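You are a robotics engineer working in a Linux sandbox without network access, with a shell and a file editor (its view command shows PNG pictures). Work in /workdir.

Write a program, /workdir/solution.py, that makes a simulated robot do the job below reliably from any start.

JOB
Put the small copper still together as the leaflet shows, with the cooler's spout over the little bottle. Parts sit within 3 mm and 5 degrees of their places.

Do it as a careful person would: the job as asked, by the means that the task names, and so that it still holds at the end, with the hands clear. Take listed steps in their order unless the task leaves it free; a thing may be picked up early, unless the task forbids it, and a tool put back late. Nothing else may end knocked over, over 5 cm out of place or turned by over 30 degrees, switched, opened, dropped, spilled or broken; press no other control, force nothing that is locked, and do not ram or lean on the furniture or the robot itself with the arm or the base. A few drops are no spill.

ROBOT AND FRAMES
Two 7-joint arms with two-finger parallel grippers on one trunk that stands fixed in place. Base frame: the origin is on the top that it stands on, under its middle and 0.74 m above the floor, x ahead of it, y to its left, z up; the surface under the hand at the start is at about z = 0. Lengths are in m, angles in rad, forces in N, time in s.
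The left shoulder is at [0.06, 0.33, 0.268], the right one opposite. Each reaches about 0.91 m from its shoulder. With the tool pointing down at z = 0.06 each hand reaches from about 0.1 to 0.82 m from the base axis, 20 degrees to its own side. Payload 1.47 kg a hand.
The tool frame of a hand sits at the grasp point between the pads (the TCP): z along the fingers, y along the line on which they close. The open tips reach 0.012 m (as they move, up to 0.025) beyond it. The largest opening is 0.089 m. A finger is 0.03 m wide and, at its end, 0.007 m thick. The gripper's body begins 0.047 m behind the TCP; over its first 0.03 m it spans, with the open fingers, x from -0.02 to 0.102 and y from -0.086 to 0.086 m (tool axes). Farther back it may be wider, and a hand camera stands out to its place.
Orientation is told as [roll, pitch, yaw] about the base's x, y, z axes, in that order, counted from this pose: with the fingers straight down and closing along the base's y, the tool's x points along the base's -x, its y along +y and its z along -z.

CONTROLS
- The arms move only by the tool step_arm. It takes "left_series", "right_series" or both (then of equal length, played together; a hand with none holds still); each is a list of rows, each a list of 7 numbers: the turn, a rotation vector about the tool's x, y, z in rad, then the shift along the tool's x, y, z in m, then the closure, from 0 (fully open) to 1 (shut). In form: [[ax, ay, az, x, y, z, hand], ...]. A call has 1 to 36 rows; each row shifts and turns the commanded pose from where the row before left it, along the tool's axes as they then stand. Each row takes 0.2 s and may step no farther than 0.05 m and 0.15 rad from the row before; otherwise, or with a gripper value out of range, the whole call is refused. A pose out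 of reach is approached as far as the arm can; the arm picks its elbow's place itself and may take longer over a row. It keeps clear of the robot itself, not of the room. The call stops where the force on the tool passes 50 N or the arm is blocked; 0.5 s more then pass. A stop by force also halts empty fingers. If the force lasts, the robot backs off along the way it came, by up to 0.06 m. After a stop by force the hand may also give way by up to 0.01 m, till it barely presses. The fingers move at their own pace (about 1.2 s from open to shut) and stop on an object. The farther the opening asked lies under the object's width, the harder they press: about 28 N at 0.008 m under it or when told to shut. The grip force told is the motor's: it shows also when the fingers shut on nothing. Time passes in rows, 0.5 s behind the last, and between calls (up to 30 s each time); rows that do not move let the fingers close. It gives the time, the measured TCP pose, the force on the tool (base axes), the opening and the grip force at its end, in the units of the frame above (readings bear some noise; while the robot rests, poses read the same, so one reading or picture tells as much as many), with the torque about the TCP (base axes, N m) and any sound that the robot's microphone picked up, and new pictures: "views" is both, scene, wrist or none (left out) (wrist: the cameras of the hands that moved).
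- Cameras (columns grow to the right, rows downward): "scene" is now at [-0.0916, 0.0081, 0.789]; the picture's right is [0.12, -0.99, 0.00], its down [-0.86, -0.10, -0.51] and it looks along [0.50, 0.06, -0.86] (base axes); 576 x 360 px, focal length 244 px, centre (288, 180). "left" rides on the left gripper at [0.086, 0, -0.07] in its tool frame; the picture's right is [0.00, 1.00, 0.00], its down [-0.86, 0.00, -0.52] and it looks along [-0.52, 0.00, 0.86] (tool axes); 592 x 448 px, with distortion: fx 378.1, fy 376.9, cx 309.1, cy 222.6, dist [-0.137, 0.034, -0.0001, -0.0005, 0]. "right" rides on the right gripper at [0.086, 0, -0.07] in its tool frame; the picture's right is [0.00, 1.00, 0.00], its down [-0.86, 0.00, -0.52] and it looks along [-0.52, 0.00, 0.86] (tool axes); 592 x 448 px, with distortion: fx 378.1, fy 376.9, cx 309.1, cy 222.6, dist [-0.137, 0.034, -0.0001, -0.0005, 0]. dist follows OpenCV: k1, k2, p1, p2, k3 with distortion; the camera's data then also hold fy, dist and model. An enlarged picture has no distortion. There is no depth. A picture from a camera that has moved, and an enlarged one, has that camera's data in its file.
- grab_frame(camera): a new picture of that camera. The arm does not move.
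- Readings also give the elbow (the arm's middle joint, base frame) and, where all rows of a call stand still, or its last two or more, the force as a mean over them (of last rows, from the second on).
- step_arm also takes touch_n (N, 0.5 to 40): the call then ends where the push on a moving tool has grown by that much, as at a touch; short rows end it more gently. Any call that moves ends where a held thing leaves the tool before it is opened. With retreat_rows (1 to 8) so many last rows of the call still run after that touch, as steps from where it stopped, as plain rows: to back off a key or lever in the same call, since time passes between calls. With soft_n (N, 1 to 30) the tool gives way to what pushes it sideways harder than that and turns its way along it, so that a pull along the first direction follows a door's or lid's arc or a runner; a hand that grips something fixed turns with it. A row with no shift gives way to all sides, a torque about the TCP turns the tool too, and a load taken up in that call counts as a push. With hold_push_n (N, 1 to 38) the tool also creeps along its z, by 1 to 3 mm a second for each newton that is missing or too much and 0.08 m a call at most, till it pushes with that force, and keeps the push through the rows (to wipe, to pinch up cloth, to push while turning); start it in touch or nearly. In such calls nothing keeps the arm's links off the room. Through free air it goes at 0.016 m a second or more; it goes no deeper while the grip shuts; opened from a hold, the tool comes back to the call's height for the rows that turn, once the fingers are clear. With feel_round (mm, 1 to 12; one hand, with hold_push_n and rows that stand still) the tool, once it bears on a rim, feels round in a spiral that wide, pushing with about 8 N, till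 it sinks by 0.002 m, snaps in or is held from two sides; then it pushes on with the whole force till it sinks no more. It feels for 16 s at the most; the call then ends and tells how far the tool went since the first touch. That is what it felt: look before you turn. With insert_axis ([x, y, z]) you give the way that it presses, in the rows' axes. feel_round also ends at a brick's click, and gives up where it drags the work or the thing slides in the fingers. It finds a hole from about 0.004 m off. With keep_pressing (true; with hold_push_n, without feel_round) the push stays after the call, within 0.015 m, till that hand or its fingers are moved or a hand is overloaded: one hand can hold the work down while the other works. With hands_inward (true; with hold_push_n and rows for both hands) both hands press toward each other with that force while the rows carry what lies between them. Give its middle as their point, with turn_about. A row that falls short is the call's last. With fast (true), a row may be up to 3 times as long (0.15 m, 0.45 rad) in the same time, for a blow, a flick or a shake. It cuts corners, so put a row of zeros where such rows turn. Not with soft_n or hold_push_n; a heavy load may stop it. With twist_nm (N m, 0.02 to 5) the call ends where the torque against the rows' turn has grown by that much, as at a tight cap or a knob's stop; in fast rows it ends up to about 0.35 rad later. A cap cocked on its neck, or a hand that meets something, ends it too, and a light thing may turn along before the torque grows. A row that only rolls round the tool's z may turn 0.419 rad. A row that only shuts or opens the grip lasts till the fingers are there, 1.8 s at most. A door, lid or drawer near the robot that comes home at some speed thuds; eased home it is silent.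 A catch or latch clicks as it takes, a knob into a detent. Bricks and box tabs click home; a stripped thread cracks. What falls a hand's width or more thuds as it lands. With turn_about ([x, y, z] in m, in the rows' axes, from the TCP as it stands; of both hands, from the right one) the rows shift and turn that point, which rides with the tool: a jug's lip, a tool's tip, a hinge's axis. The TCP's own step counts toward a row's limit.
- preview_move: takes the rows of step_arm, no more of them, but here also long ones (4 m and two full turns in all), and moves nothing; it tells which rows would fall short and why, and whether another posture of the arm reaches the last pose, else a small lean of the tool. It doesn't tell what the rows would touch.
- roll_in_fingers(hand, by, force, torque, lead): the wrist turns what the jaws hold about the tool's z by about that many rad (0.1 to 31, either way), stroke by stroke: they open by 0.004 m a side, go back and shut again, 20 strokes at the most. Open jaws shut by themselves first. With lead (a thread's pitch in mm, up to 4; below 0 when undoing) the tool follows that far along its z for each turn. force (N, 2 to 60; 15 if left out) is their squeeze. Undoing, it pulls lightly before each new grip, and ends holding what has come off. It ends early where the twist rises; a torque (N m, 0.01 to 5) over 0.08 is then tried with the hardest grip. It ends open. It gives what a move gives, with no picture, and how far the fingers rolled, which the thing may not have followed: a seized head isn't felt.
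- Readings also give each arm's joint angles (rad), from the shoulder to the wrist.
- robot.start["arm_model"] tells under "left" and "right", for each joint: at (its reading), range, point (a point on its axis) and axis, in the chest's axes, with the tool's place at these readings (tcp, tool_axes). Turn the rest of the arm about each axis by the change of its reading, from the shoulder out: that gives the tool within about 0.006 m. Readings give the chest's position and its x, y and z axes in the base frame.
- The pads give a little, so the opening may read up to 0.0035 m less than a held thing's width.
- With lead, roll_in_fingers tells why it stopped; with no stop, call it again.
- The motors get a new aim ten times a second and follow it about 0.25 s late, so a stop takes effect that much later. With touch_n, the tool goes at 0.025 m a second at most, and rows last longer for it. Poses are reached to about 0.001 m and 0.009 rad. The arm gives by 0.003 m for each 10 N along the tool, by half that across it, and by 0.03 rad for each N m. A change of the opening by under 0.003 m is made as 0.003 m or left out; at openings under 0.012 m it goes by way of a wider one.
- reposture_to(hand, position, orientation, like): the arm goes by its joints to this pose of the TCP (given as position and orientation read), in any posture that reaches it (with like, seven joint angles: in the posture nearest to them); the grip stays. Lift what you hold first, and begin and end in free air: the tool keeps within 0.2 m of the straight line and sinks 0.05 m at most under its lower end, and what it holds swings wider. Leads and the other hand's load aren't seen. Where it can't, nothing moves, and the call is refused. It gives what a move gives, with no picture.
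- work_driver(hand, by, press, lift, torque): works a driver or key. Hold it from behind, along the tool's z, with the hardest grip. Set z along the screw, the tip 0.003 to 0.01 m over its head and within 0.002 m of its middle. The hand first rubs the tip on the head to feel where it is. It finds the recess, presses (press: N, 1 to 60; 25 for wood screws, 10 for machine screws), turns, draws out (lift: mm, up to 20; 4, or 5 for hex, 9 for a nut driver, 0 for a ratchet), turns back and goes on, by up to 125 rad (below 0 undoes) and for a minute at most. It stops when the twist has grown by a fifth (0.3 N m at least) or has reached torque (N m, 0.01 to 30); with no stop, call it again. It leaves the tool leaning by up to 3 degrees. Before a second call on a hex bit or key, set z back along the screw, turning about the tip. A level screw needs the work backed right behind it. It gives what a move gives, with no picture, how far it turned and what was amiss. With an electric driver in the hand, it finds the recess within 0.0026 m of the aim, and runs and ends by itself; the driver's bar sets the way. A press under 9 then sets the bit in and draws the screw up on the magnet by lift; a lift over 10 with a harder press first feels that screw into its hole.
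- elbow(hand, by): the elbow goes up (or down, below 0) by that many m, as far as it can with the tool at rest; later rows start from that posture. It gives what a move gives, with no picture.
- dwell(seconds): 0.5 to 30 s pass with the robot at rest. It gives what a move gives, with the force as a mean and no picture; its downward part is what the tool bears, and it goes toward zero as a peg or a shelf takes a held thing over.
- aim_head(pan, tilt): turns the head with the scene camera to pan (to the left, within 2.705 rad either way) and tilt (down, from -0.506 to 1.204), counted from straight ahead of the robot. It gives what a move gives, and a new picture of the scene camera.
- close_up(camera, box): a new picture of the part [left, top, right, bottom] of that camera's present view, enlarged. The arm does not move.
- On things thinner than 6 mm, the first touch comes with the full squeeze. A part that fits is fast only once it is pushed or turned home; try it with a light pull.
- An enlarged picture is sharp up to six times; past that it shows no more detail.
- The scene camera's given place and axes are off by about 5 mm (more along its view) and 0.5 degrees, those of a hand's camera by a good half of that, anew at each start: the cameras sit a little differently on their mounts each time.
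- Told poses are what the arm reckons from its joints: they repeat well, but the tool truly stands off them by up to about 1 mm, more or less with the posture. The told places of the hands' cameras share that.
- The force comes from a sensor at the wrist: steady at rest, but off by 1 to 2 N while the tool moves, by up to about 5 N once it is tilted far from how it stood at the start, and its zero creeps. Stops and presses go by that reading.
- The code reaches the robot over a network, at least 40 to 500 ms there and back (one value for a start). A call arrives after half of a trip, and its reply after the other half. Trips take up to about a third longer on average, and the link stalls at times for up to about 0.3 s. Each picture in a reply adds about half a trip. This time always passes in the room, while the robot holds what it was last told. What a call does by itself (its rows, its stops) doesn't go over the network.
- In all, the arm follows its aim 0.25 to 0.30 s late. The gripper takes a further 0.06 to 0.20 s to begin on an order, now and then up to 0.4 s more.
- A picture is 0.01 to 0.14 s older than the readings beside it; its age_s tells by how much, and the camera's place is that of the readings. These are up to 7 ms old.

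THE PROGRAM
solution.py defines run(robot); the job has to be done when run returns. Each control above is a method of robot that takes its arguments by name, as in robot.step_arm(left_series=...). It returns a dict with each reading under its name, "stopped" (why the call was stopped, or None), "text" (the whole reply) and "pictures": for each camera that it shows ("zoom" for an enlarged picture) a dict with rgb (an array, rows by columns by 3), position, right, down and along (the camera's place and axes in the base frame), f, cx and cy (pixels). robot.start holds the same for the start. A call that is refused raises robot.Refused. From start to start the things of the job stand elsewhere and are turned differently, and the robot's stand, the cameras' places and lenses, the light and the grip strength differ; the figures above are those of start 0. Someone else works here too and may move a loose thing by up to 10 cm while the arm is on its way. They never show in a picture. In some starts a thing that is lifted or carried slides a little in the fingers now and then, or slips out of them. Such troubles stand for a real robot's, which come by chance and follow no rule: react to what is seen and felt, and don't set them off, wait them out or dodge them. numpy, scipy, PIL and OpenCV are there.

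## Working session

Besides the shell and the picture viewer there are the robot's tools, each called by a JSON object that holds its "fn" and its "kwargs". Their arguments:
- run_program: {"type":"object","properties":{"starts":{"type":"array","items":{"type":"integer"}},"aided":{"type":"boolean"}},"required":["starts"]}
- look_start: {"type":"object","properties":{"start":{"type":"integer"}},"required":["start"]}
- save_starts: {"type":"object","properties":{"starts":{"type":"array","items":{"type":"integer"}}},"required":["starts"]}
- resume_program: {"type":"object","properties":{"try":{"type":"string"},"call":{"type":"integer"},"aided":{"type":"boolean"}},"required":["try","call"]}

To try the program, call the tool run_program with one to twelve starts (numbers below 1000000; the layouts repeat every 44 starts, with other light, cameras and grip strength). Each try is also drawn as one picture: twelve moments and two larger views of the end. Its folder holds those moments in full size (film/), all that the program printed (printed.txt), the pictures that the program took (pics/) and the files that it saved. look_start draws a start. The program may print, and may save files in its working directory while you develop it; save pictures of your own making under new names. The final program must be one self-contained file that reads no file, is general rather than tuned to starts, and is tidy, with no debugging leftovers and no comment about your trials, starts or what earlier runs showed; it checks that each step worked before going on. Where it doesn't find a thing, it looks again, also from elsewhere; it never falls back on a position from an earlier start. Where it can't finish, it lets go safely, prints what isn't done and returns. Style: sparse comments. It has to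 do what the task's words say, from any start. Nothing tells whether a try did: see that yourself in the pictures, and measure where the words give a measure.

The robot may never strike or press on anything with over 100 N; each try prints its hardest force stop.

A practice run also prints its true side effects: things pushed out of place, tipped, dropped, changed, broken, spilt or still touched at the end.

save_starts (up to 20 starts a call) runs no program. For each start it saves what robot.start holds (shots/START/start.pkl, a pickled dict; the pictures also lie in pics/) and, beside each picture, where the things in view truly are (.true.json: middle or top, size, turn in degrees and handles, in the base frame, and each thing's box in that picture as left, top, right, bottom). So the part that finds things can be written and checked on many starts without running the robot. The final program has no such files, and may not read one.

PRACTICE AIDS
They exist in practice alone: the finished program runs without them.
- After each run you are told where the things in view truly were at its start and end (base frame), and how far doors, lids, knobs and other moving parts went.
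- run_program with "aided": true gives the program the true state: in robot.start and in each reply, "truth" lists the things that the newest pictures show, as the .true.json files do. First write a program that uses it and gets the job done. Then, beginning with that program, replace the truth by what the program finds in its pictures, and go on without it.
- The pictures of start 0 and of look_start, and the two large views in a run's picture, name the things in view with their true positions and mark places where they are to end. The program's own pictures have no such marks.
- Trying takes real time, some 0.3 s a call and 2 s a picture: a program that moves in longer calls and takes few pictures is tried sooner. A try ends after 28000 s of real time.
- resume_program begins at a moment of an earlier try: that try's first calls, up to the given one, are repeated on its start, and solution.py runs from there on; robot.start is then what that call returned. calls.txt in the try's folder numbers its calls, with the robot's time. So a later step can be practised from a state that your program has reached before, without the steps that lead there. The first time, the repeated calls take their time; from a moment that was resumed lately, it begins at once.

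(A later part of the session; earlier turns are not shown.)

```bash
cd /workdir && cat src/a_geometry.py src/b_models.py src/c_edges.py
```

```text
"""Puts the small copper still together in the order of its leaflet."""
from contextlib import suppress
from copy import copy
from dataclasses import dataclass
from functools import cached_property, lru_cache
from itertools import islice, product

import cv2
import numpy as np
from scipy.ndimage import gaussian_filter, maximum_filter
from scipy.spatial.distance import cdist
from scipy.spatial.transform import Rotation

MM = 0.001
UP = np.array([0.0, 0.0, 1.0])
DOWNWARD = np.diag([-1.0, 1.0, -1.0])


# ---------------------------------------------------------------- frames

def unit(v):
    v = np.asarray(v, float)
    return v / np.maximum(np.linalg.norm(v, axis=-1, keepdims=True), 1e-12)


def rot(vector):
    return Rotation.from_rotvec(vector).as_matrix()


def rotvec(matrix):
    return Rotation.from_matrix(matrix).as_rotvec()


def frame(position=(0, 0, 0), axes=np.eye(3)):
    position, axes = np.asarray(position, float), np.asarray(axes, float)
    out = np.zeros(np.broadcast_shapes(position.shape[:-1], axes.shape[:-2]) + (4, 4))
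    out[..., :3, :3], out[..., :3, 3], out[..., 3, 3] = axes, position, 1
    return out


def apply(pose, points):
    return np.asarray(points) @ np.swapaxes(pose[..., :3, :3], -1, -2) + (
        pose[:3, 3] if pose.ndim == 2 else pose[..., None, :3, 3])


def inverse(pose):
    back = np.swapaxes(pose[..., :3, :3], -1, -2)
    return frame(-(back @ pose[..., :3, 3:])[..., 0], back)


def shifted(pose, by):
    return frame(pose[..., :3, 3] + by, pose[..., :3, :3])


def spin(angle):
    return frame(axes=rot(np.multiply.outer(angle, UP)))


def swing(a, b):
    """The smallest rotation that takes direction a to direction b."""
    axis = np.cross(a, b)
    sine = np.linalg.norm(axis, axis=-1, keepdims=True)
    axis = np.where(sine < 1e-9, [1.0, 0, 0], unit(axis))
    return rot(axis * np.arctan2(sine, np.sum(a * b, axis=-1, keepdims=True)))


def angle_between(a, b):
    return np.arccos(np.clip(np.sum(unit(a) * unit(b), axis=-1), -1, 1))


def apart(a, b):
    """Distance and angle between two poses."""
    return np.linalg.norm(a[:3, 3] - b[:3, 3]), np.linalg.norm(rotvec(a[:3, :3].T @ b[:3, :3]))


def wrap(angle):
    return (angle + np.pi) % (2 * np.pi) - np.pi


def heading(v):
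    return np.arctan2(v[..., 1], v[..., 0])


def around(angle):
    return np.stack([np.cos(angle), np.sin(angle), np.zeros_like(angle)], -1)


def to_polyline(points, corners):
    """Distance of points to each piece of a polyline."""
    start, along = corners[:-1], np.diff(corners, axis=0)
    offset = points[..., None, :] - start
    share = np.clip(np.sum(offset * along, -1) / np.sum(along ** 2, -1), 0, 1)
    return np.linalg.norm(offset - share[..., None] * along, axis=-1)


def lattice(*axes):
    return np.stack(np.meshgrid(*axes, indexing="ij"), -1)


def ramp(x, low, high):
    return np.clip((x - low) / (high - low), 0, 1)


def spaced(a, b, pitch):
    count = max(1, int(round(np.linalg.norm(b - a) / pitch)))
    return a + np.outer((np.arange(count) + 0.5) / count, b - a)


# ---------------------------------------------------------------- solids
# Each gives its signed distance, balls (x, y, z, radius) that stand for it in collision checks, and its edges as
# seen from an eye: points, tangents and outward normals.

class Lathe:
    """Solid of revolution. The outline (r, z in mm) runs counterclockwise; paint has a letter for each piece."""
    CELL = 0.4 * MM

    def __init__(self, outline, paint, at=(0, 0, 0)):
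        self.outline = np.array(outline, float) * MM
        self.paint, self.at = paint, np.array(at, float) * MM
        along = unit(np.diff(self.outline, axis=0))
        self.normals = np.stack([along[:, 1], -along[:, 0]], -1)
        self.low = np.array([0, self.outline[:, 1].min() - 8 * MM])
        self.high = self.outline.max(0) + 8 * MM
        self.field = None
        reach = np.array([self.outline[:, 0].max()] * 2)
        self.bounds = self.at + [[*-reach, self.outline[:, 1].min()], [*reach, self.outline[:, 1].max()]]

    def _cells(self, points):
        if self.field is None:
            grid = lattice(*[np.arange(a, b + 2 * self.CELL, self.CELL) for a, b in zip(self.low, self.high)])
            gaps = to_polyline(grid, self.outline)
            corners = np.round((self.outline - self.low)[:, ::-1] / self.CELL * 16).astype(np.int32)
            inside = cv2.fillPoly(np.zeros(grid.shape[:2], np.uint8), [corners], 1, shift=4)
            self.field = np.where(inside, -1, 1) * gaps.min(-1)
            self.letters = np.array(list(self.paint))[gaps.argmin(-1)]
        p = points - self.at
        r, z = np.hypot(p[..., 0], p[..., 1]), p[..., 2]
        rc, zc = np.minimum(r, self.high[0]), np.clip(z, self.low[1], self.high[1])
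        cells = (rc / self.CELL + 0.5).astype(int), ((zc - self.low[1]) / self.CELL + 0.5).astype(int)
        return cells, np.hypot(r - rc, z - zc)

    def distance(self, points):
        cells, beyond = self._cells(points)
        return self.field[cells] + beyond

    def colour(self, points):
        cells, _ = self._cells(points)
        return self.letters[cells]

    def balls(self):
        rings = np.concatenate([self.outline] + [spaced(a, b, 12 * MM) for a, b in zip(self.outline, self.outline[1:])
                                                 if np.linalg.norm(b - a) > 14 * MM])
        points = [r * around(np.linspace(0, 2 * np.pi, int(r * 600) + 1, endpoint=False)) + z * UP for r, z in rings]
        return np.pad(np.concatenate(points) + self.at, ((0, 0), (0, 1)))

    def edges(self, eye, pitch):
        eye = eye - self.at
        span, bearing = max(np.hypot(*eye[:2]), 1e-6), heading(eye)
        ends, normals = self.outline, self.normals
        found = []
        for a, b, (nr, nz) in zip(ends[:-1], ends[1:], normals):
            cosine = (nr * a[0] - nz * (eye[2] - a[1])) / (nr * span) if nr > 1e-3 else 2
            if abs(cosine) < 1 and np.linalg.norm(b - a) > 2.5 * MM:
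                rz = spaced(a, b, pitch)
                for side in (-1, 1):
                    out = around(bearing + side * np.arccos(cosine))
                    found.append((rz @ [out, UP], np.tile(unit(b - a) @ [out, UP], (len(rz), 1)),
                                  np.tile(nr * out + nz * UP, (len(rz), 1))))
        closed = ends[0, 0] > 0
        for i in range(0 if closed else 1, len(ends) - 1):
            (r, z), before, after = ends[i], normals[i - 1], normals[i]
            out = around(np.linspace(0, 2 * np.pi, max(8, int(2 * np.pi * r / pitch)), endpoint=False))
            points = r * out + z * UP
            faces = [np.sum((n[0] * out + n[1] * UP) * (eye - points), -1) > 0 for n in (before, after)]
            crease = before @ after < 0.6 or self.paint[i - 1] != self.paint[i]
            keep = (faces[0] != faces[1]) | (faces[0] & crease)
            mean = unit(before + after)
            found.append((points[keep], np.cross(UP, out[keep]), mean[0] * out[keep] + mean[1] * UP))
        points, tangents, outward = map(np.concatenate, zip(*found))
        return points + self.at, tangents, outward


class Tube:
    def __init__(self, centre_line, radius, paint):
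        self.line, self.radius, self.paint = np.array(centre_line, float) * MM, radius * MM, paint
        self.bounds = np.array([self.line.min(0) - self.radius, self.line.max(0) + self.radius])

    def distance(self, points):
        gap = to_polyline(points, self.line).min(-1) - self.radius
        for end, inner in (self.line[:2], self.line[:-3:-1]):
            past = (points - end) @ unit(end - inner)
            near = np.linalg.norm(points - end, axis=-1) < 2 * self.radius
            gap = np.where(near, np.maximum(gap, past), gap)
        return gap

    def colour(self, points):
        return np.full(points.shape[:-1], self.paint)

    def samples(self, pitch):
        runs = [spaced(a, b, pitch) for a, b in zip(self.line[:-1], self.line[1:])]
        along = np.repeat(unit(np.diff(self.line, axis=0)), [len(r) for r in runs], axis=0)
        return np.concatenate(runs), along

    def balls(self):
        return np.pad(self.samples(self.radius)[0], ((0, 0), (0, 1)), constant_values=self.radius)

    def edges(self, eye, pitch):
        centres, along = self.samples(pitch)
        side = unit(np.cross(along, eye - centres))
        found = [(centres + s * self.radius * side, along, s * side) for s in (-1, 1)]
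        for end, inner in (self.line[:2], self.line[:-3:-1]):
            axis = unit(end - inner)
            count = max(8, int(4 * np.pi * self.radius / pitch))
            out = around(np.linspace(0, 2 * np.pi, count, endpoint=False)) @ swing(UP, axis).T
            out = out[(out @ (eye - end) > 0) | (axis @ (eye - end) > 0)]
            found.append((end + self.radius * out, np.cross(axis, out), unit(out + axis)))
        return tuple(map(np.concatenate, zip(*found)))


class Block:
    """Box between two corners (mm), with round wells (x, y, radius, floor height) sunk from its top."""

    def __init__(self, low, high, paint="w", wells=()):
        self.bounds, self.paint = np.array([low, high], float) * MM, paint
        self.wells = np.array(wells, float).reshape(-1, 4) * MM

    def distance(self, points):
        q = np.abs(points - self.bounds.mean(0)) - np.diff(self.bounds, axis=0)[0] / 2
        gap = np.linalg.norm(np.maximum(q, 0), axis=-1) + np.minimum(q.max(-1), 0)
        for x, y, radius, floor in self.wells:
            within = radius - np.hypot(points[..., 0] - x, points[..., 1] - y)
            gap = np.maximum(gap, np.minimum(within, points[..., 2] - floor))
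        return gap

    def colour(self, points):
        return np.full(points.shape[:-1], self.paint)

    def balls(self):
        radius = min(np.ptp(self.bounds, axis=0).min() / 2, 12 * MM)
        pitch = max(1.5 * radius, 8 * MM)
        grid = lattice(*[np.linspace(a, b, int(np.ceil((b - a - 1e-6) / pitch)) + 1)
                         for a, b in zip(self.bounds[0] + radius, self.bounds[1] - radius)])
        return np.pad(grid.reshape(-1, 3), ((0, 0), (0, 1)), constant_values=radius)

    def edges(self, eye, pitch):
        (x0, y0, _), (x1, y1, top) = self.bounds
        ring = np.array([[x0, y0, top], [x1, y0, top], [x1, y1, top], [x0, y1, top], [x0, y0, top]])
        found = []
        for a, b in zip(ring[:-1], ring[1:]):
            points, along = spaced(a, b, 2 * pitch), unit(b - a)
            found.append((points, np.tile(along, (len(points), 1)),
                          np.tile(unit(np.cross(along, UP) + UP), (len(points), 1))))
        for x, y, radius, _ in self.wells:
            rim = min([top] + [w[3] for w in self.wells if w[2] > radius and np.hypot(w[0] - x, w[1] - y) < radius])
            out = around(np.linspace(0, 2 * np.pi, int(2 * np.pi * radius / pitch), endpoint=False))
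            found.append(([x, y, rim] + radius * out, np.cross(UP, out), unit(UP - out)))
        return tuple(map(np.concatenate, zip(*found)))


class Balls:
    def __init__(self, balls):
        self.centres, self.radii = balls[:, :3], balls[:, 3]
        self.bounds = np.array([(self.centres - balls[:, 3:]).min(0), (self.centres + balls[:, 3:]).max(0)])

    def distance(self, points):
        gaps = cdist(points.reshape(-1, 3), self.centres) - self.radii
        return gaps.min(-1).reshape(points.shape[:-1])

    def balls(self):
        return np.column_stack([self.centres, self.radii])


class Shape:
    def __init__(self, *solids):
        self.solids = solids
        corners = np.concatenate([s.bounds for s in solids])
        self.bounds = np.array([corners.min(0), corners.max(0)])
        self.middle = self.bounds.mean(0)
        self.radius = np.linalg.norm(self.bounds[1] - self.middle)

    def distance(self, points):
        return np.min([s.distance(points) for s in self.solids], axis=0)

    def colour(self, points):
        nearest = np.argmin([s.distance(points) for s in self.solids], axis=0)
        return np.choose(nearest, [s.colour(points) for s in self.solids])

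    @cached_property
    def balls(self):
        return np.concatenate([s.balls() for s in self.solids])

    def edges(self, eye, pitch):
        return tuple(map(np.concatenate, zip(*[s.edges(eye, pitch) for s in self.solids])))

    def blocks(self, points, eye):
        """Which of the points this shape hides from the eye."""
        hidden = np.zeros(len(points), bool)
        rays = eye - points
        rays[np.abs(rays) < 1e-9] = 1e-9
        for solid in self.solids:
            cuts = (solid.bounds[:, None] - points) / rays
            enter, leave = np.maximum(cuts.min(0).max(-1), 0), np.minimum(cuts.max(0).min(-1), 1)
            cross = np.flatnonzero((enter < leave) & ~hidden)
            if len(cross):
                steps = np.linspace(enter[cross], leave[cross], 40 if isinstance(solid, Lathe) else 20)
                hidden[cross] = solid.distance(points[cross] + steps[..., None] * rays[cross]).min(0) < -0.1 * MM
        return hidden


# ---------------------------------------------------------------- the kit (mm)
# Paints: c copper, b brass, k black, u blue, v lavender, w wood or anything else.

BOARD_TOP, PLATE_TOP = 12, 34
FIRE_WELL, BOTTLE_WELL, CUP = (4.6, 59.9), (-36.3, -70.1), (21.9, -70.1)

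# The stand's frame lies on the table under its middle, with x along its short side, from the bottle to the cup.
STAND = Shape(
    Block((-61.8, -114.8, BOARD_TOP), (61.8, 114.8, PLATE_TOP),
          wells=[(*FIRE_WELL, 29.5, 24), (*FIRE_WELL, 18.1, 18), (*BOTTLE_WELL, 14.8, 24)]),
    Lathe([(0, 34), (20, 34), (20, 39), (11.5, 47), (15, 80), (11.5, 104), (18, 112), (18, 119), (31.9, 119),
           (31.9, 131.8), (29.8, 131.8), (28.5, 122), (0, 122)], "wwwwwwwbbbbb", (*CUP, 0)))
BOARD = Shape(Block((-115.5, -360, 0), (134.5, 360, BOARD_TOP)))
TABLE = np.array([[-400, -570], [285, 580]]) * MM
FURNITURE = Shape(Block((-800, -1000, -100), (900, 1000, 0)), Block((286, 10, 0), (900, 600, 100)),
                  Block((264, 0, 92), (900, 600, 138)), Block((480, -1000, 0), (900, 1000, 500)))
HOLDER = Shape(Block((69, -331, BOARD_TOP), (102, -171, 42.5)),
               Lathe([(0, 42), (10, 42), (10, 64), (0, 64)], "www", (85, -184, 0)))

# The leaflet stands like a tent. Its frame lies in the middle of its front foot.
LEAFLET_FACE, LEAFLET_BACK = Shape(Block((0, -212, 0), (40, 212, 283))), Shape(Block((96, -212, 0), (195, 212, 267)))
LEAFLET_LEAN = frame(axes=rot([0, 0.35, 0]))

# The robot's own fixed parts, in the base frame.
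TRUNK = Shape(Lathe([(0, 0), (52, 0), (52, 100), (0, 100)], "www"), Block((-40, -30, 60), (62, 30, 140)),
              *[Lathe([(0, 0), (65, 0), (65, 12), (50, 20), (52, 150), (66, 200), (66, 300), (0, 320)], "w" * 7,
                      (60, y, 0)) for y in (-330, 330)])
MAST = Shape(Block((-130, -35, 100), (15, 35, 300)), Block((-180, -35, 300), (-40, 35, 850)))
ROBOT = (TRUNK, np.eye(4)), (MAST, np.eye(4))


def bend(centre, radius, start, end, plane):
< truncated lines 342-378 >
...ipe's z runs along its handle toward the short leg, and its legs point along x.
PIPE = Part("pipe", "c", [(9, -22, 22)], Lathe([(0, -22.2), (9, -22.2), (9, 22.2), (0, 22.2)], "www"),
            Tube([(88, 0, -65.7), *bend((24.5, 0, -41.2), 24.5, 270, 180, XZ),
                  *bend((24.5, 0, 41.2), 24.5, 180, 90, XZ), (51, 0, 65.7)], 4.2, "c"))
PARTS = (BURNER, DRUM, BOILER, COLUMN, HEAD, BOTTLE, COOLER, PIPE)

SOCKET_DEPTH, SHORT_LEG = 0.017, 0.051
ALLOWED_GAP, ALLOWED_ANGLE = 3 * MM, np.radians(5)


def pipe_between(short_end, long_end):
    """The pipe's pose with its legs at two points, the short one's height deciding."""
    along = unit((short_end - long_end) * [1, 1, 0])
    return frame((short_end + long_end) / 2 * [1, 1, 0] + (short_end[2] + SHORT_LEG) * UP,
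                 np.column_stack([-UP, np.cross(along, -UP), along]))


def on_stand(spot, height):
    return frame(np.array([*spot, height]) * MM)


SEATS = {BURNER: on_stand(FIRE_WELL, 18), DRUM: on_stand(FIRE_WELL, 24), BOILER: on_stand(FIRE_WELL, 70),
         COLUMN: on_stand(FIRE_WELL, 142), HEAD: on_stand(FIRE_WELL, 182.3), BOTTLE: on_stand(BOTTLE_WELL, 24),
         COOLER: on_stand(CUP, 122) @ spin(np.pi)}
SEATS[PIPE] = pipe_between(SEATS[HEAD][:3, 3] + (0.074 - SOCKET_DEPTH) * UP, SEATS[COOLER][:3, 3])
PIPE_IN_HOLDER = pipe_between(np.array([84.5, -184.3, 49.5]) * MM, np.array([84.5, -315.7, 12]) * MM)
BENEATH = {DRUM: BURNER, BOILER: DRUM, COLUMN: BOILER, HEAD: COLUMN}


def fingertip(width):
    """How far the tips reach beyond the TCP at an opening."""
    return np.sqrt(0.055 ** 2 - (0.0355 - (0.089 - width) / 2) ** 2) - 0.030


@lru_cache(200)
def gripper(width, margin=0):
    half, tip = width / 2 / MM, fingertip(width) / MM
    corners = [((-22, -52, -80), (22, 52, -47)), ((-40, -54, -160), (40, 54, -80))]
    for side in (-1, 1):
        for x, inner, outer, back, front in ((16, 0, 7, 45, 0), (10, 6, 13.5, 47, 8), (16, -2, 21, 74, 44),
                                             (13, 11, 46, 99, 56)):
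            y = sorted((side * (half + inner), side * (half + outer)))
            corners.append(((-x, y[0], tip - back), (x, y[1], tip - front)))
    return Shape(*[Block(np.subtract(low, margin), np.add(high, margin)) for low, high in corners])


CAMERA = Shape(Block((66, -26, -104), (112, 26, -50)), Block((35, -16, -135), (95, 16, -85)))
FULL_OPENING, GAPE = 0.089, 0.02


@lru_cache(200)
def hand_balls(width):
    """The hand with its fingers on a thing of that width, and opened to take it."""
    opened = gripper(min(width + GAPE, FULL_OPENING))
    balls = np.concatenate([gripper(width).balls, Shape(*opened.solids[2:]).balls, CAMERA.balls])
    balls[:, 3] += 4 * MM * (balls[:, 2] < -0.04)
    return balls


# ---------------------------------------------------------------- pictures and edge fitting

PAINTS = "cbkuvw"
GAMMA = 2.2
LINEAR = ((np.arange(256, dtype=np.float32) + 10) / 255) ** GAMMA


class View:
    """An undistorted picture, with the camera's pose and the things known to stand in front of it."""

    def __init__(self, camera, picture, mount, masks=()):
        self.camera, self.picture, self.mount, self.masks = camera, picture, mount, list(masks)
        self.rgb = np.asarray(picture["rgb"], np.uint8)
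        self.told = frame(picture["position"], Rotation.from_matrix(
            np.array([picture["right"], picture["down"], picture["along"]]).T).as_matrix())
        self.f, self.centre = picture["f"], np.array([picture["cx"], picture["cy"]]) - 0.5
        self.size = np.array(self.rgb.shape[1::-1])
        self.cache = {}

    @property
    def pose(self):
        return self.told @ self.mount[self.camera]

    @property
    def eye(self):
        return self.pose[:3, 3]

    def remounted(self, mount):
        view = copy(self)
        view.mount = mount
        return view

    def masked(self, *things):
        return View(self.camera, self.picture, self.mount, self.masks + list(things))

    def pixels(self, local):
        return self.centre + self.f * local[..., :2] / np.maximum(local[..., 2:], 1e-3)

    def project(self, points):
        return self.pixels(apply(inverse(self.pose), points))

    def contains(self, pixels, margin=0):
        return np.all((pixels >= margin) & (pixels <= self.size - 1 - margin), -1)

    def on_plane(self, pixels, height):
        rays = np.concatenate([(pixels - self.centre) / self.f, np.ones_like(pixels[..., :1])], -1)
        rays = rays @ self.pose[:3, :3].T
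        return self.eye + rays * (height - self.eye[2]) / np.minimum(rays[..., 2:], -1e-3)

    def smooth(self, sigma):
        return cv2.GaussianBlur(self.rgb.astype(np.float32), (0, 0), sigma)

    def linear(self, sigma):
        """The smoothed picture in linear light, where bright things don't look larger than they are."""
        return cv2.GaussianBlur(LINEAR[self.rgb], (0, 0), sigma)

    @cached_property
    def clear(self):
        """1 where the picture shows the table or things on it, 0 where a mask covers them."""
        mask = np.ones(self.rgb.shape[:2], np.uint8)
        for shape, pose in self.masks:
            for solid in shape.solids:
                balls = Shape(solid).balls
                local = apply(inverse(self.pose) @ pose, balls[:, :3])
                front = local[:, 2] > balls[:, 3] + 0.01
                pixels, radii = self.pixels(local[front]), 2 + 1.2 * self.f * balls[front, 3] / local[front, 2]
                for pixel, radius in zip(pixels, radii):
                    cv2.circle(mask, pixel.astype(int), int(radius), 0, -1)
                if front.any() and not isinstance(solid, Balls):
                    cv2.fillConvexPoly(mask, cv2.convexHull(pixels.astype(np.int32)), 0)
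        return mask

    def paints(self):
        """How much each pixel looks like each paint, judged against the wood around it."""
        spots = self.on_plane(lattice(np.arange(0, self.size[0], 4), np.arange(0, self.size[1], 4)), 0)
        table = np.all(np.abs(spots[..., :2] - (0.3, 0.05)) < (0.3, 0.55), -1).T & (self.clear[::4, ::4] > 0)
        wood = np.median(self.rgb[::4, ::4][table | (table.mean() < 0.05)], axis=0).astype(np.float32)
        red, light, blue = np.moveaxis(np.log((self.smooth(0.7) + 8) / (wood + 8)), -1, 0)
        red, blue = red - light, blue - light
        warm = red + 0.25 * light
        copper = ramp(warm, 0.1, 0.25)
        lavender = ramp(blue, 0.35, 0.65) * ramp(red, -0.3, -0.1) * ramp(-light, 0, 0.5)
        return dict(c=copper, v=lavender, u=ramp(blue - red, 0.95, 1.15),
                    b=ramp(0.3 * light - blue, 0.1, 0.3) * ramp(-warm, -0.35, -0.2),
                    k=ramp(-light, 0.6, 1.1) * (1 - copper), p=ramp(blue - red, 0.35, 0.55) * ramp(light, -0.1, 0.2))

    def slopes(self):
        """Edge strength of each pixel, for edges that run in each of eight directions."""
        image = self.smooth(0.9)
        dx, dy = (cv2.Sobel(image, -1, *order, ksize=1) for order in ((1, 0), (0, 1)))
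        across = np.array([np.linalg.norm(dy * np.cos(a) - dx * np.sin(a), axis=-1)
                           for a in np.arange(8, dtype=np.float32) * np.pi / 8])
        strength = np.maximum(across - 1.5 * np.roll(across, 4, 0), 0) / (4 + 0.06 * np.linalg.norm(image, axis=-1))
        return strength ** 2 / (strength ** 2 + 1)

    def layers(self, blur):
        """Edge and paint maps in one stack, with edges widened by blur pixels and an empty border."""
        if not self.cache:
            paints = self.paints()
            maps = [*self.slopes(), *(paints[c] for c in PAINTS[:-1]), np.ones_like(self.clear)]
            self.cache[0] = np.array([255 * layer for layer in maps]).astype(np.uint8)
        if blur not in self.cache:
            stack = self.cache[0].copy()
            kernel = cv2.getStructuringElement(cv2.MORPH_ELLIPSE, (2 * (blur // 2) + 1,) * 2)
            stack[:8] = [cv2.GaussianBlur(cv2.dilate(slope, kernel), (0, 0), 0.5 * blur) for slope in stack[:8]]
            self.cache[blur] = np.pad(stack * self.clear, ((0, 0), (1, 1), (1, 1)))
        return self.cache[blur]

    def hidden(self, points, others=()):
        out = np.zeros(len(points), bool)
        for shape, pose in self.masks + list(others):
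            back = inverse(pose)
            out |= shape.blocks(apply(back, points), apply(back, self.eye))
        return out


def nudge(x):
    return frame(x[:3], rot(x[3:6]))


def visible_edges(view, shape, pose, others, count):
    """Points on a shape's edges that a view shows, with their tangents, in the shape's frame."""
    eye = apply(inverse(pose), view.eye)
    points, tangents, outward = shape.edges(eye, min(shape.radius, 0.15) * 12 / count)
    keep = view.contains(view.project(apply(pose, points)), 4)
    points, tangents, lifted = points[keep], tangents[keep], (points + 0.7 * MM * outward)[keep]
    keep = ~shape.blocks(lifted, eye)
    keep[keep] = ~view.hidden(apply(pose, lifted[keep]), others)
    return points[keep], tangents[keep]


def edge_profiles(view, pixels, normals, step, half):
    """How strongly the colour changes across each edge point, at 2 * half + 1 offsets along its normal."""
    offsets = np.arange(-half - 1, half + 2) * step
    image = view.linear(0.7 if step < 1.5 else 1.2 if step < 3 else 2.0)
    line = pixels[:, None] + offsets[:, None] * normals[:, None]
    strips = []
    for side in (-1.5, 0, 1.5):
        at = (line + side * step * normals[:, None, ::-1] * [1, -1]).astype(np.float32)
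        strips.append(cv2.remap(image, at[..., 0], at[..., 1], cv2.INTER_LINEAR, borderMode=cv2.BORDER_REPLICATE))
    mean = np.mean(strips, axis=0)
    across = np.linalg.norm(mean[:, 2:] - mean[:, :-2], axis=-1)
    lengthwise = np.linalg.norm(strips[2] - strips[0], axis=-1)[:, 1:-1]
    level = cv2.blur(np.linalg.norm(mean[:, 1:-1], axis=-1), (2 * int(6 / step) + 1, 1))
    return np.maximum(across - 0.5 * lengthwise, 0) / (level * (0.11 + 0.028 * level ** (-1 / GAMMA)))


def align(sights, spread, reaches, prior=None, start=None, count=300):
    """Adjusts parameters until modelled edges lie on edges in the pictures.

    sights(x) lists (view, shape, pose, other things in the way) for parameters x. spread is how far each may be off,
    reaches how far (m) each round searches, and prior pulls them to zero. Returns x and the share of edges found
    in each sight.
    """
    spread = np.asarray(spread, float)
    x = np.zeros(len(spread)) if start is None else np.array(start, float)
    pull = 1 / np.asarray(10 * spread if prior is None else prior, float)
    random = np.random.default_rng(0)
    half, support = 12, np.zeros(len(sights(x)))
    for reach in reaches:
        trials = [sights(x + 0.02 * d) for d in np.diag(spread)]
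        jacobians, profiles, steps, owners = [], [], [], []
        for i, (view, shape, pose, others) in enumerate(sights(x)):
            points, tangents = visible_edges(view, shape, pose, others, count)
            if len(points) < 5:
                continue
            world = apply(pose, points)
            pixels = view.project(world)
            normals = unit(view.project(apply(pose, points + 1e-4 * tangents)) - pixels)[:, ::-1] * [1, -1]
            step = max(0.5, reach * view.f / np.linalg.norm(world - view.eye, axis=-1).mean() / half)
            moved = [trial[i][0].project(apply(trial[i][2], points)) - pixels for trial in trials]
            jacobians.append(np.sum(np.array(moved) * normals, -1).T / (0.02 * spread) / step)
            profiles.append(edge_profiles(view, pixels, normals, step, half))
            steps.append(np.full(len(points), step))
            owners.append(np.full(len(points), i))
        if sum(map(len, steps)) < 20:
            return x, 0 * support
        jacobian, profile, step, owner = map(np.concatenate, (jacobians, profiles, steps, owners))
        padded = np.pad(profile, ((0, 0), (1, 1)), constant_values=np.inf)
        before, after = padded[:, :-2], padded[:, 2:]
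        peak = (profile > before) & (profile >= after)
        strength = np.where(peak, profile ** 2 / (profile ** 2 + 1), 0)
        with np.errstate(invalid="ignore", divide="ignore"):
            vertex = (after - before) / (4 * profile - 2 * before - 2 * after)
        place = np.arange(-half, half + 1) + np.where(peak, vertex, 0)
        change = np.zeros(len(x))
        if reach > 1.5 * MM:
            change = consensus(strength, jacobian, spread * reach / reaches[0], x, pull, random)
        for width in (2.0, 1.5, 1.0, 1.0, 1.0):
            error = place - (jacobian @ change)[:, None]
            weight = strength * np.exp(-0.5 * (error / width) ** 2)
            weight /= weight.sum(1, keepdims=True) + 0.15
            trust = weight.sum(1) * 0.1 / width ** 2
            normal = jacobian.T @ (trust[:, None] * jacobian) + np.diag(pull ** 2)
            change += np.linalg.solve(normal, jacobian.T @ (np.sum(weight * error, 1) * 0.1 / width ** 2)
                                      - pull ** 2 * (x + change))
        x += change
        error = (place - (jacobian @ change)[:, None]) * step[:, None]
        found = np.max(strength * np.exp(-0.5 * (error / 1.2) ** 2), 1)
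        support = np.bincount(owner, found, len(support)) / (np.bincount(owner, None, len(support)) + 5)
    return x, support


def consensus(strength, jacobian, spread, x, pull, random):
    """The change of parameters that most edge points agree on, by narrowing random search."""
    half = strength.shape[1] // 2
    chosen = random.permutation(len(strength))[:500]
    strength, jacobian = strength[chosen].astype(np.float32), jacobian[chosen]
    mean, scatter = np.zeros(len(x)), np.diag(spread ** 2)
    for width in (2.0, 1.6, 1.3, 1.0, 1.0):
        table = np.pad(cv2.GaussianBlur(strength, (9, 1), width), ((0, 0), (1, 1)))
        changes = random.multivariate_normal(mean, scatter, 600, method="cholesky")
        changes[0] = mean
        cells = np.clip(np.rint(changes @ jacobian.T).astype(int) + half + 1, 0, 2 * half + 2)
        score = table[np.arange(len(table)), cells].mean(1) * width - 0.002 * np.sum(((x + changes) * pull) ** 2, 1)
        best = changes[np.argsort(-score)[:25]]
        mean, scatter = best[:6].mean(0), 0.8 * np.atleast_2d(np.cov(best.T)) + 0.1 * scatter
    return mean


def fit_pose(shape, pose, views, spread, reaches, others=(), prior=None, pivot=None):
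    """Refines a pose from views. spread (3 shifts, 3 turns) is in the axes of pivot, the shape's middle by default."""
    pivot = frame(apply(pose, shape.middle)) if pivot is None else pivot
    spread = np.asarray(spread, float)
    free = np.diag(spread)[spread > 0] > 0
    within = inverse(pivot) @ pose

    def placed(x):
        return pivot @ nudge(x @ free) @ within

    x, support = align(lambda x: [(view, shape, placed(x), others) for view in views], free @ spread, reaches,
                       None if prior is None else free @ np.asarray(prior, float))
    return placed(x), support
```

```bash
cd /workdir && sed -n 30,80p src/b_models.py; cat src/d_search.py src/e_arm.py src/f_rig.py
```

```text
MAST = Shape(Block((-130, -35, 100), (15, 35, 300)), Block((-180, -35, 300), (-40, 35, 850)))
ROBOT = (TRUNK, np.eye(4)), (MAST, np.eye(4))


def bend(centre, radius, start, end, plane):
    angles = np.radians(np.linspace(start, end, 6))
    return list(np.array(centre) + radius * np.stack([np.cos(angles), np.sin(angles)], -1) @ np.array(plane))


class Part:
    """hue is the paint that gives it away; grips are the round stretches (radius, from z, to z) to hold it by."""

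    def __init__(self, name, hue, grips, *solids):
        self.name, self.hue, self.grips = name, hue, np.array(grips, float) * MM
        self.shape, self.body = Shape(*solids), Shape(solids[0])
        self.round = len(solids) == 1
        self.paints = sorted(set("".join(s.paint for s in solids)) - {"w"})


XZ = [(1, 0, 0), (0, 0, 1)]
BURNER = Part("burner", "b", [(5, 28.5, 35.8), (17.5, 2, 22)], Lathe(
    [(0, 0), (15.7, 0), (17.5, 2), (17.5, 21.8), (9, 28), (5, 28), (5, 35.8), (2.4, 35.8), (1.9, 43.4), (0, 43.4)],
    "bbbbbbbww"))
DRUM = Part("drum", "k", [(28.8, 2, 55)], Lathe(
    [(25.9, 0), (27.3, 0), (28.8, 2), (28.8, 55.2), (25.9, 55.2), (25.9, 0)], "kkkkk"))
BOILER = Part("boiler", "c", [(26.5, 62, 83.5)], Lathe(
    [(0, 0), (23.3, 0), (24.8, 2), (24.8, 6.5), (32.5, 6.5), (41, 16.5), (44.3, 28.5), (46.2, 29.5), (46.2, 32.5),
     (44.5, 33.5), (43.2, 44.5), (35, 56), (26.5, 61.5), (26.5, 83.6), (24.6, 83.6), (23.5, 81), (23.5, 61.5),
     (0, 61.5)], "ccccccbbbcccccccc"))
COLUMN = Part("column", "cv", [(26.5, 11, 52)], Lathe(
    [(0, 0), (21, 0), (22.5, 2), (22.5, 11), (26.5, 11), (26.5, 36), (26.5, 52), (24.6, 52), (23.5, 49),
     (23.5, 38), (0, 38)], "bbbbbccccv"))
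HEAD = Part("head", "c", [(9, 58.5, 74), (28.9, 20, 32)], Lathe(
    [(0, 0), (21, 0), (22.5, 2), (22.5, 11), (26.4, 11), (28.9, 20.5), (28.9, 32), (22.8, 45.5), (9, 58.2), (9, 74),
     (6.8, 74), (5.5, 71), (5.5, 58), (0, 58)], "ccccccccbbbbc"))
BOTTLE = Part("bottle", "u", [(14, 2, 39.5), (8, 51, 60)], Lathe(
    [(0, 0), (12.3, 0), (14, 2), (14, 39.5), (8, 51), (8, 60), (6, 60), (6, 48), (0, 48)], "uuuuuuuu"))
COOLER = Part("cooler", "c", [(27.2, 2, 79), (9, 80, 96)], Lathe(
    [(0, 0), (25.4, 0), (27.2, 2), (27.2, 36.3), (28, 38), (27.2, 39.7), (27.2, 69.3), (28, 71), (27.2, 72.7),
     (27.2, 79.2), (8.8, 79.2), (8.8, 96.2), (6.8, 96.2), (5.8, 93), (5.8, 80), (0, 80)], "cccbbcbbccbbbbc"),
    Tube([(26, 0, 25.3), *bend((48, 0, 13.4), 10, 87, 0, XZ), (58, 0, 3)], 2.5, "b"))
# The pipe's z runs along its handle toward the short leg, and its legs point along x.
PIPE = Part("pipe", "c", [(9, -22, 22)], Lathe([(0, -22.2), (9, -22.2), (9, 22.2), (0, 22.2)], "www"),
            Tube([(88, 0, -65.7), *bend((24.5, 0, -41.2), 24.5, 270, 180, XZ),
                  *bend((24.5, 0, 41.2), 24.5, 180, 90, XZ), (51, 0, 65.7)], 4.2, "c"))
PARTS = (BURNER, DRUM, BOILER, COLUMN, HEAD, BOTTLE, COOLER, PIPE)

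SOCKET_DEPTH, SHORT_LEG = 0.017, 0.051
ALLOWED_GAP, ALLOWED_ANGLE = 3 * MM, np.radians(5)




# ---------------------------------------------------------------- searching for parts

RIM, INSIDE, OUTSIDE = 60, 40, 24
STEP = np.radians(10)


@lru_cache(None)
def template(shape, polar, azimuth):
    """What a shape looks like from one side: edge points with tangents, painted points and points just beside it."""
    toward = np.sin(polar * STEP) * around(azimuth * STEP) + np.cos(polar * STEP) * UP
    eye = shape.middle + 0.4 * toward
    points, tangents, outward = shape.edges(eye, shape.radius / 12)
    keep = ~shape.blocks(points + 0.7 * MM * outward, eye)
    span = np.linspace(-1.2, 1.2, 30) * shape.radius
    rays = unit(shape.middle + lattice(span, span, [0]).reshape(-1, 3) @ swing(UP, toward).T - eye)
    depth, nearest = np.full(len(rays), 0.4 - shape.radius), np.full(len(rays), np.inf)
    passing = np.zeros_like(rays)
    for _ in range(30):
        spots = eye + depth[:, None] * rays
        gap = shape.distance(spots)
        passing[gap < nearest], nearest = spots[gap < nearest], np.minimum(gap, nearest)
        depth += np.clip(gap, 0, 0.02)
    inside = passing[nearest < 0.5 * MM]
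    inside = inside[shape.colour(inside) != "w"]
    outside = passing[(nearest > 2.5 * MM) & (nearest < 8 * MM)]

    def some(rows, count):
        return rows[np.random.default_rng(0).permutation(max(count, len(rows)))[:count] % len(rows)]

    inside = some(inside if len(inside) else points, INSIDE)
    return (np.concatenate([some(points[keep], RIM), inside, some(outside, OUTSIDE)]).astype(np.float32),
            some(tangents[keep], RIM).astype(np.float32), np.array([PAINTS.index(c) for c in shape.colour(inside)]))


def likeness(part, shape, poses, views, blur, others=()):
    """How well each pose of a shape explains the edges and colours in the views, and how much of it they show."""
    total, shown = np.zeros(len(poses)), np.zeros(len(poses))
    for view in views:
        local = inverse(view.pose) @ poses
        near = np.flatnonzero(view.contains(view.pixels(apply(local, shape.middle[None])[:, 0]), -20))
        if not len(near):
            continue
        local = local[near]
        toward = unit(inverse(local)[:, :3, 3] - shape.middle)
        polar, azimuth = np.rint(angle_between(toward, UP) / STEP), np.rint(heading(toward) / STEP)
        if len(shape.solids) == 1:
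            local, azimuth = local @ spin(heading(toward)), 0 * azimuth
        keys, index = np.unique(polar + 1j * azimuth, return_inverse=True)
        points, tangents, paints = (np.array(rows)[index] for rows in
                                    zip(*[template(shape, key.real, key.imag) for key in keys]))
        local = local.astype(np.float32)
        points, tangents = apply(local, points), tangents @ np.swapaxes(local[:, :3, :3], 1, 2)
        flat = points[..., :2] / np.maximum(points[..., 2:], 0.01)
        direction = np.rint(heading(tangents[..., :2] - flat[:, :RIM] * tangents[..., 2:]) * 8 / np.pi).astype(int) % 8
        column, row = (np.clip(flat[..., i] * view.f + (view.centre[i] + 1.5), 0, view.size[i] + 1).astype(int)
                       for i in (0, 1))
        stack = view.layers(blur).reshape(14, -1)
        cells = row * (view.size[0] + 2) + column
        if others:
            cells[view.hidden(apply(view.pose, points.reshape(-1, 3)), others).reshape(cells.shape)] = 0
        rim, inside, outside = np.split(cells, [RIM, RIM + INSIDE], axis=1)
        spill = np.max([stack[8 + PAINTS.index(c)][outside] for c in part.paints], axis=0)
        total[near] += (stack[direction, rim].mean(1) + 0.5 * stack[8 + paints, inside].mean(1)
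                        - 0.4 * spill.mean(1)) / 255
        shown[near] += stack[-1][cells].mean(1) / 255
    return total / (shown + 0.25), shown


def spout_likeness(pose, views):
    spout, values = COOLER.shape.solids[1], []
    for view in views:
        eye = apply(inverse(pose), view.eye)
        points, tangents, _ = spout.edges(eye, 3 * MM)
        pixels = view.project(apply(pose, points))
        keep = view.contains(pixels) & ~COOLER.body.blocks(points, eye)
        direction = np.rint(heading(view.project(apply(pose, points + MM * tangents)) - pixels) * 8 / np.pi)
        column, row = (pixels[keep] + 1.5).astype(int).T
        stack = view.layers(2)
        values.append([stack[direction[keep].astype(int) % 8, row, column].sum(), stack[-1, row, column].sum()])
    found, shown = np.sum(values, axis=0)
    return found / (shown + 255 * 10)


def hints(part, views, count, region):
    """Places on the table where the views show a part's colours."""
    spots = lattice(*[np.arange(a, b, 0.005) for a, b in region.T], [0.02, 0.04, 0.06])
    total, shown = np.zeros(spots.shape[:3]), np.zeros(spots.shape[:3])
    for view in views:
        stack = view.layers(4)
        paint = stack[[8 + PAINTS.index(c) for c in part.hue]].max(0)
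        column, row = np.moveaxis(np.clip(view.project(spots) + 1.5, 0, view.size + 1).astype(int), -1, 0)
        total += paint[row, column] / 255
        shown += stack[-1][row, column] / 255
    size = part.body.radius / 0.005
    share = total / (shown + 0.5)
    heat = (gaussian_filter(share, (0.4 * size,) * 2 + (0,)) - 0.7 * gaussian_filter(share, (size,) * 2 + (0,))).max(-1)
    peaks = np.flatnonzero((heat == maximum_filter(heat, 7)) & (heat > 0.03))
    return spots[:, :, 0].reshape(-1, 3)[peaks[np.argsort(-heat.flat[peaks])[:count]]]


def anneal(rate, poses, shift, turn, settle, random):
    """Climbs from a crowd of poses to the best few that differ. rate(poses, blur) scores them."""
    poses = settle(poses)
    scores, starts = rate(poses, 4), []
    while len(starts) < 4 and scores.max() > -1:
        starts.append(poses[scores.argmax()])
        scores[angle_between(poses[:, :3, 2], starts[-1][:3, 2]) < 0.6] = -1
    best = np.repeat(np.array(starts)[:, None], 4, axis=1)
    for scale, blur in ((1, 4), (0.7, 4), (0.5, 2), (0.35, 2), (0.25, 1), (0.15, 1)):
        crowd = np.tile(best, (1, 20, 1, 1))
        noise = random.normal(size=(2, crowd.size // 16, 3)) * scale * (np.arange(crowd.size // 16) % 80 >= 4)[:, None]
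        flat = crowd.reshape(-1, 4, 4)
        flat = settle(frame(flat[:, :3, 3] + noise[0] * shift, rot(noise[1] * turn) @ flat[:, :3, :3]))
        scores = rate(flat, blur).reshape(len(best), -1)
        order = np.argsort(-scores, axis=1)[:, :4]
        best = np.take_along_axis(flat.reshape(crowd.shape), order[..., None, None], axis=1)
    order = np.argsort(-scores.max(1))
    return best[order, 0], scores.max(1)[order]


def rested(shape, poses, ground):
    """The poses lowered or raised until the shape rests on the ground, a function of position."""
    points = apply(poses, shape.balls[:, :3])
    return shifted(poses, np.outer(np.max(ground(points) - points[..., 2] + shape.balls[:, 3], axis=1), UP))


def search_near(part, spot, views, ground, random):
    """The best poses of a part that rests near a spot, with their scores."""
    shape = part.shape if part is PIPE else part.body
    count = 2400
    if part is PIPE:
        axes = rot(np.outer(random.uniform(0, 7, count), UP)) @ rot([0, np.pi / 2, 0]) @ rot(
            np.outer(random.choice([-1.5, 1.5], count), UP))
    else:
        lean = random.choice([0, 0, 0.4, 0.4, 1.57, 1.57, 1.57, 2, 2, 3], count) + random.normal(0, 0.08, count)
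        axes = rot(lean[:, None] * around(random.uniform(0, 7, count)))
    centred = frame(-shape.middle)
    scatter = random.normal(size=(count, 3)) * (0.6 if part is PIPE else 0.17) * shape.radius

    def rate(poses, blur):
        return likeness(part, shape, poses @ centred, views, blur)[0]

    def settle(poses):
        return rested(shape, poses @ centred, ground) @ inverse(centred)

    poses, scores = anneal(rate, frame(spot + scatter, axes), 3 * MM, 0.15, settle, random)
    return poses @ centred, scores


def search_about(part, pose, views, random):
    """The best poses of a part near one that it had, on whatever it may rest, with their scores."""
    centred = frame(-part.shape.middle)
    noise = random.normal(size=(2, 1500, 3)) * random.uniform(0, 1, (1500, 1))
    crowd = frame(apply(pose, part.shape.middle) + 0.012 * noise[0], rot(0.3 * noise[1]) @ pose[:3, :3])
    poses, scores = anneal(lambda poses, blur: likeness(part, part.shape, poses @ centred, views, blur)[0],
                           crowd, 3 * MM, 0.1, lambda poses: poses, random)
    return poses @ centred, scores


# ---------------------------------------------------------------- kinematics

HOME = np.array([0, -0.6, -0.45, 2, -0.27, 1.7, -2.1])


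class Arm:
    def __init__(self, start, hand):
        model = start["arm_model"][hand]
        chest = frame(start["chest position"], np.array(start["chest axes"]).T)
        self.rest, self.limits = np.array(model["at"]), np.array(model["range"]).T
        self.points, self.axes = apply(chest, model["point"]), unit(model["axis"] @ chest[:3, :3].T)
        self.tool = tool_pose(start, hand)
        self.twists = np.zeros((7, 4, 4))
        self.twists[:, :3, :3] = np.cross(np.eye(3), self.axes[:, None])
        self.twists[:, :3, 3] = np.cross(self.points, self.axes)
        self.shoulder, _, _, elbow, wrist, _, flange = self.points
        knee = wrist + 0.18 * self.axes[4] * np.sign(self.axes[4] @ (elbow - wrist))
        runs = [(0, self.shoulder - 0.06 * self.axes[1], self.shoulder + 0.06 * self.axes[1], 0.056),
                (2, self.shoulder, elbow, 0.064), (3, elbow, knee, 0.075), (3, knee, wrist, 0.058),
                (4, wrist - 0.06 * self.axes[5], wrist + 0.06 * self.axes[5], 0.045),
                (5, flange - 0.13 * self.tool[:3, 2], flange, 0.045)]
        table = np.array([[link, *centre, radius] for link, a, b, radius in runs for centre in spaced(a, b, 0.045)])
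        self.link, self.centres, self.radii = table[:, 0].astype(int), table[:, 1:4], table[:, 4]

    def links(self, joints):
        turn = (joints - self.rest)[..., None, None]
        moves = np.eye(4) + np.sin(turn) * self.twists + (1 - np.cos(turn)) * (self.twists @ self.twists)
        for i in range(1, 7):
            moves[..., i, :, :] = moves[..., i - 1, :, :] @ moves[..., i, :, :]
        return moves

    def balls(self, joints):
        moves = self.links(joints)[..., self.link, :3, :]
        centres = (moves[..., :3] @ self.centres[..., None])[..., 0] + moves[..., 3]
        return np.concatenate([centres, np.broadcast_to(self.radii[:, None], centres.shape[:-1] + (1,))], -1)

    def solve(self, poses, joints, rounds, homing=0):
        """Joint angles for a list of tool poses, and whether they reach. The last joint isn't limited.

        The joints move as little as they can, as the robot's do. In the first homing rounds the elbow is drawn up.
        """
        joints = np.array(np.broadcast_to(joints, (len(poses), 7)))
        for i in range(rounds + 1):
            moves = self.links(joints)
            tool = moves[:, 6] @ self.tool
            error = np.concatenate([poses[:, :3, 3] - tool[:, :3, 3],
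                                    0.3 * rotvec(poses[:, :3, :3] @ np.swapaxes(tool[:, :3, :3], 1, 2))], -1)
            if i == rounds:
                return joints, np.linalg.norm(error, axis=-1) < 3 * MM
            axes = (moves[..., :3, :3] @ self.axes[..., None])[..., 0]
            points = (moves[..., :3, :3] @ self.points[..., None])[..., 0] + moves[..., :3, 3]
            transposed = np.concatenate([np.cross(axes, tool[:, None, :3, 3] - points), 0.3 * axes], -1)
            jacobian = np.swapaxes(transposed, 1, 2)
            ease = (i < homing) * ((HOME - joints) * [0, 0.15, 0.06, 0, 0.04, 0, 0])[..., None]
            step = ease + transposed @ np.linalg.solve(jacobian @ transposed + 2e-4 * np.eye(6),
                                                       error[..., None] - jacobian @ ease)
            joints += step[..., 0] / np.maximum(np.abs(step).max(1) / 0.35, 1)
            joints[:, :6] = np.clip(joints[:, :6], *self.limits[:, :6])

    def follow(self, path, joints):
        """Joint angles along a path of tool poses, or None if it can't be followed."""
        track = []
        for pose in path:
            (joints,), (reached,) = self.solve(pose[None], joints, 4)
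            if not reached:
                return None
            track.append(joints)
        return np.array(track)

    def slack(self, joints):
        return np.minimum(joints - self.limits[0], self.limits[1] - joints).min(-1)


def tool_pose(reading, hand):
    return frame(reading[hand + "_position"],
                 Rotation.from_euler("xyz", reading[hand + "_orientation"]).as_matrix() @ DOWNWARD)


# ---------------------------------------------------------------- the robot

HANDS = {"left": 1, "right": -1}
CAMERA_IN_TOOL = frame((0.086, 0, -0.07), np.array([[0, 1, 0], [-0.8561, 0, -0.5168], [-0.5168, 0, 0.8561]]).T)


def glide(a, b, roll=0.0, bow=(0, 0, 0), pitch=0.04):
    """Tool poses from a to b, in steps that make a row each. roll adds whole turns, bow bends the line."""
    tilt = rotvec(swing(a[:3, 2], b[:3, 2]))
    roll += rotvec((rot(tilt) @ a[:3, :3]).T @ b[:3, :3])[2]
    line = b[:3, 3] - a[:3, 3]
    pace = np.linalg.norm(line + np.outer([np.pi, -np.pi], bow), axis=1).max()
    count = 1 + int(max(pace / pitch, np.linalg.norm([*tilt, roll]) / 0.135))
    share = np.arange(1, count + 1)[:, None] / count
    return frame(a[:3, 3] + share * line + np.sin(np.pi * share) * bow,
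                 rot(share * tilt) @ a[:3, :3] @ rot(share * roll * UP))


def upright_tool(yaw, pitch=0.0):
    return Rotation.from_euler("xyz", [0, pitch, yaw]).as_matrix() @ DOWNWARD


def looking_at(spot, distance, yaw, pitch):
    axes = upright_tool(yaw, pitch)
    return frame(spot - axes @ apply(CAMERA_IN_TOOL, distance * UP), axes)


class Rig:
    def __init__(self, robot):
        self.robot, self.state = robot, dict(robot.start)
        self.arms = {hand: Arm(robot.start, hand) for hand in HANDS}
        self.closure = dict.fromkeys(HANDS, 0.0)
        self.mount = {camera: np.eye(4) for camera in (*HANDS, "scene")}

    def call(self, control, **arguments):
        reply = getattr(self.robot, control)(**arguments)
        self.state.update(reply)
        return reply

    def tool(self, hand):
        return tool_pose(self.state, hand)

    def joints(self, hand):
        return np.array(self.state[hand + "_joint angles"])

    def width(self, hand):
        return max(0.0, round(self.state[hand + "_grip_width"], 4))

    def force(self, hand):
        return np.array(self.state[hand + "_wrist_force"])

    def arm_shape(self, hand):
        return Shape(Balls(self.arms[hand].balls(self.joints(hand)))), np.eye(4)

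    def rows(self, hand, path):
        steps = inverse(np.array([self.tool(hand), *path[:-1]])) @ path
        return np.column_stack([rotvec(steps[:, :3, :3]), steps[:, :3, 3], [self.closure[hand]] * len(path)]).tolist()

    def allows(self, hand, path):
        rows = self.rows(hand, path[np.unique(np.linspace(0, len(path) - 1, 36).astype(int))])
        try:
            return "every row is in reach" in self.robot.preview_move(**{hand + "_series": rows})["text"]
        except self.robot.Refused:
            return False

    def follow(self, hand, path, **guard):
        """Moves the tool through poses and tells whether it got to the last one."""
        for first in range(0, len(path), 36):
            piece = path[first:first + 36]
            stopped = self.call("step_arm", **{hand + "_series": self.rows(hand, piece)}, **guard)["stopped"]
            gap, angle = apart(self.tool(hand), piece[-1])
            if stopped or gap > 0.012 or angle > 0.06:
                return False
        return True

    def slide(self, hand, goal, pitch=0.04, **guard):
        return self.follow(hand, glide(self.tool(hand), goal, pitch=pitch), **guard)

    def sink(self, hand, start, depth):
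        """Lowers the tool gently along the plumb line from a pose, and tells whether it touched something."""
        return not self.follow(hand, glide(start, shifted(start, -depth * UP), pitch=1.5 * MM), touch_n=4)

    def reposture(self, hand, goal):
        self.call("reposture_to", hand=hand, position=goal[:3, 3].tolist(), like=HOME.tolist(),
                  orientation=Rotation.from_matrix(goal[:3, :3] @ DOWNWARD).as_euler("xyz").tolist())

    def grip(self, hand, opening):
        self.closure[hand] = float(np.clip(1 - opening / FULL_OPENING, 0, 1))
        self.call("step_arm", **{hand + "_series": [[0.0] * 6 + [self.closure[hand]]]})

    def look(self, camera, zoom=1.0, toward=(0, 0)):
        """A view through a camera, enlarged about a direction given as the slopes right and down from its axis."""
        whole = self.robot.start["pictures"][camera]
        size = np.array(whole["rgb"].shape[1::-1])
        reach = size / (2 * zoom)
        middle = np.clip([whole["cx"], whole["cy"]] + whole["f"] * np.array(toward), reach, size - reach)
        box = np.rint([*middle - reach, *middle + reach]).astype(int).tolist()
        picture = self.call("close_up", camera=camera, box=box)["pictures"]["zoom"]
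        masks = [(gripper(self.width(hand), 1), self.tool(hand)) for hand in HANDS]
        masks += [(CAMERA, self.tool(hand)) for hand in HANDS if hand != camera]
        return View(camera, picture, self.mount, masks + [*map(self.arm_shape, HANDS), ROBOT[0]])
```

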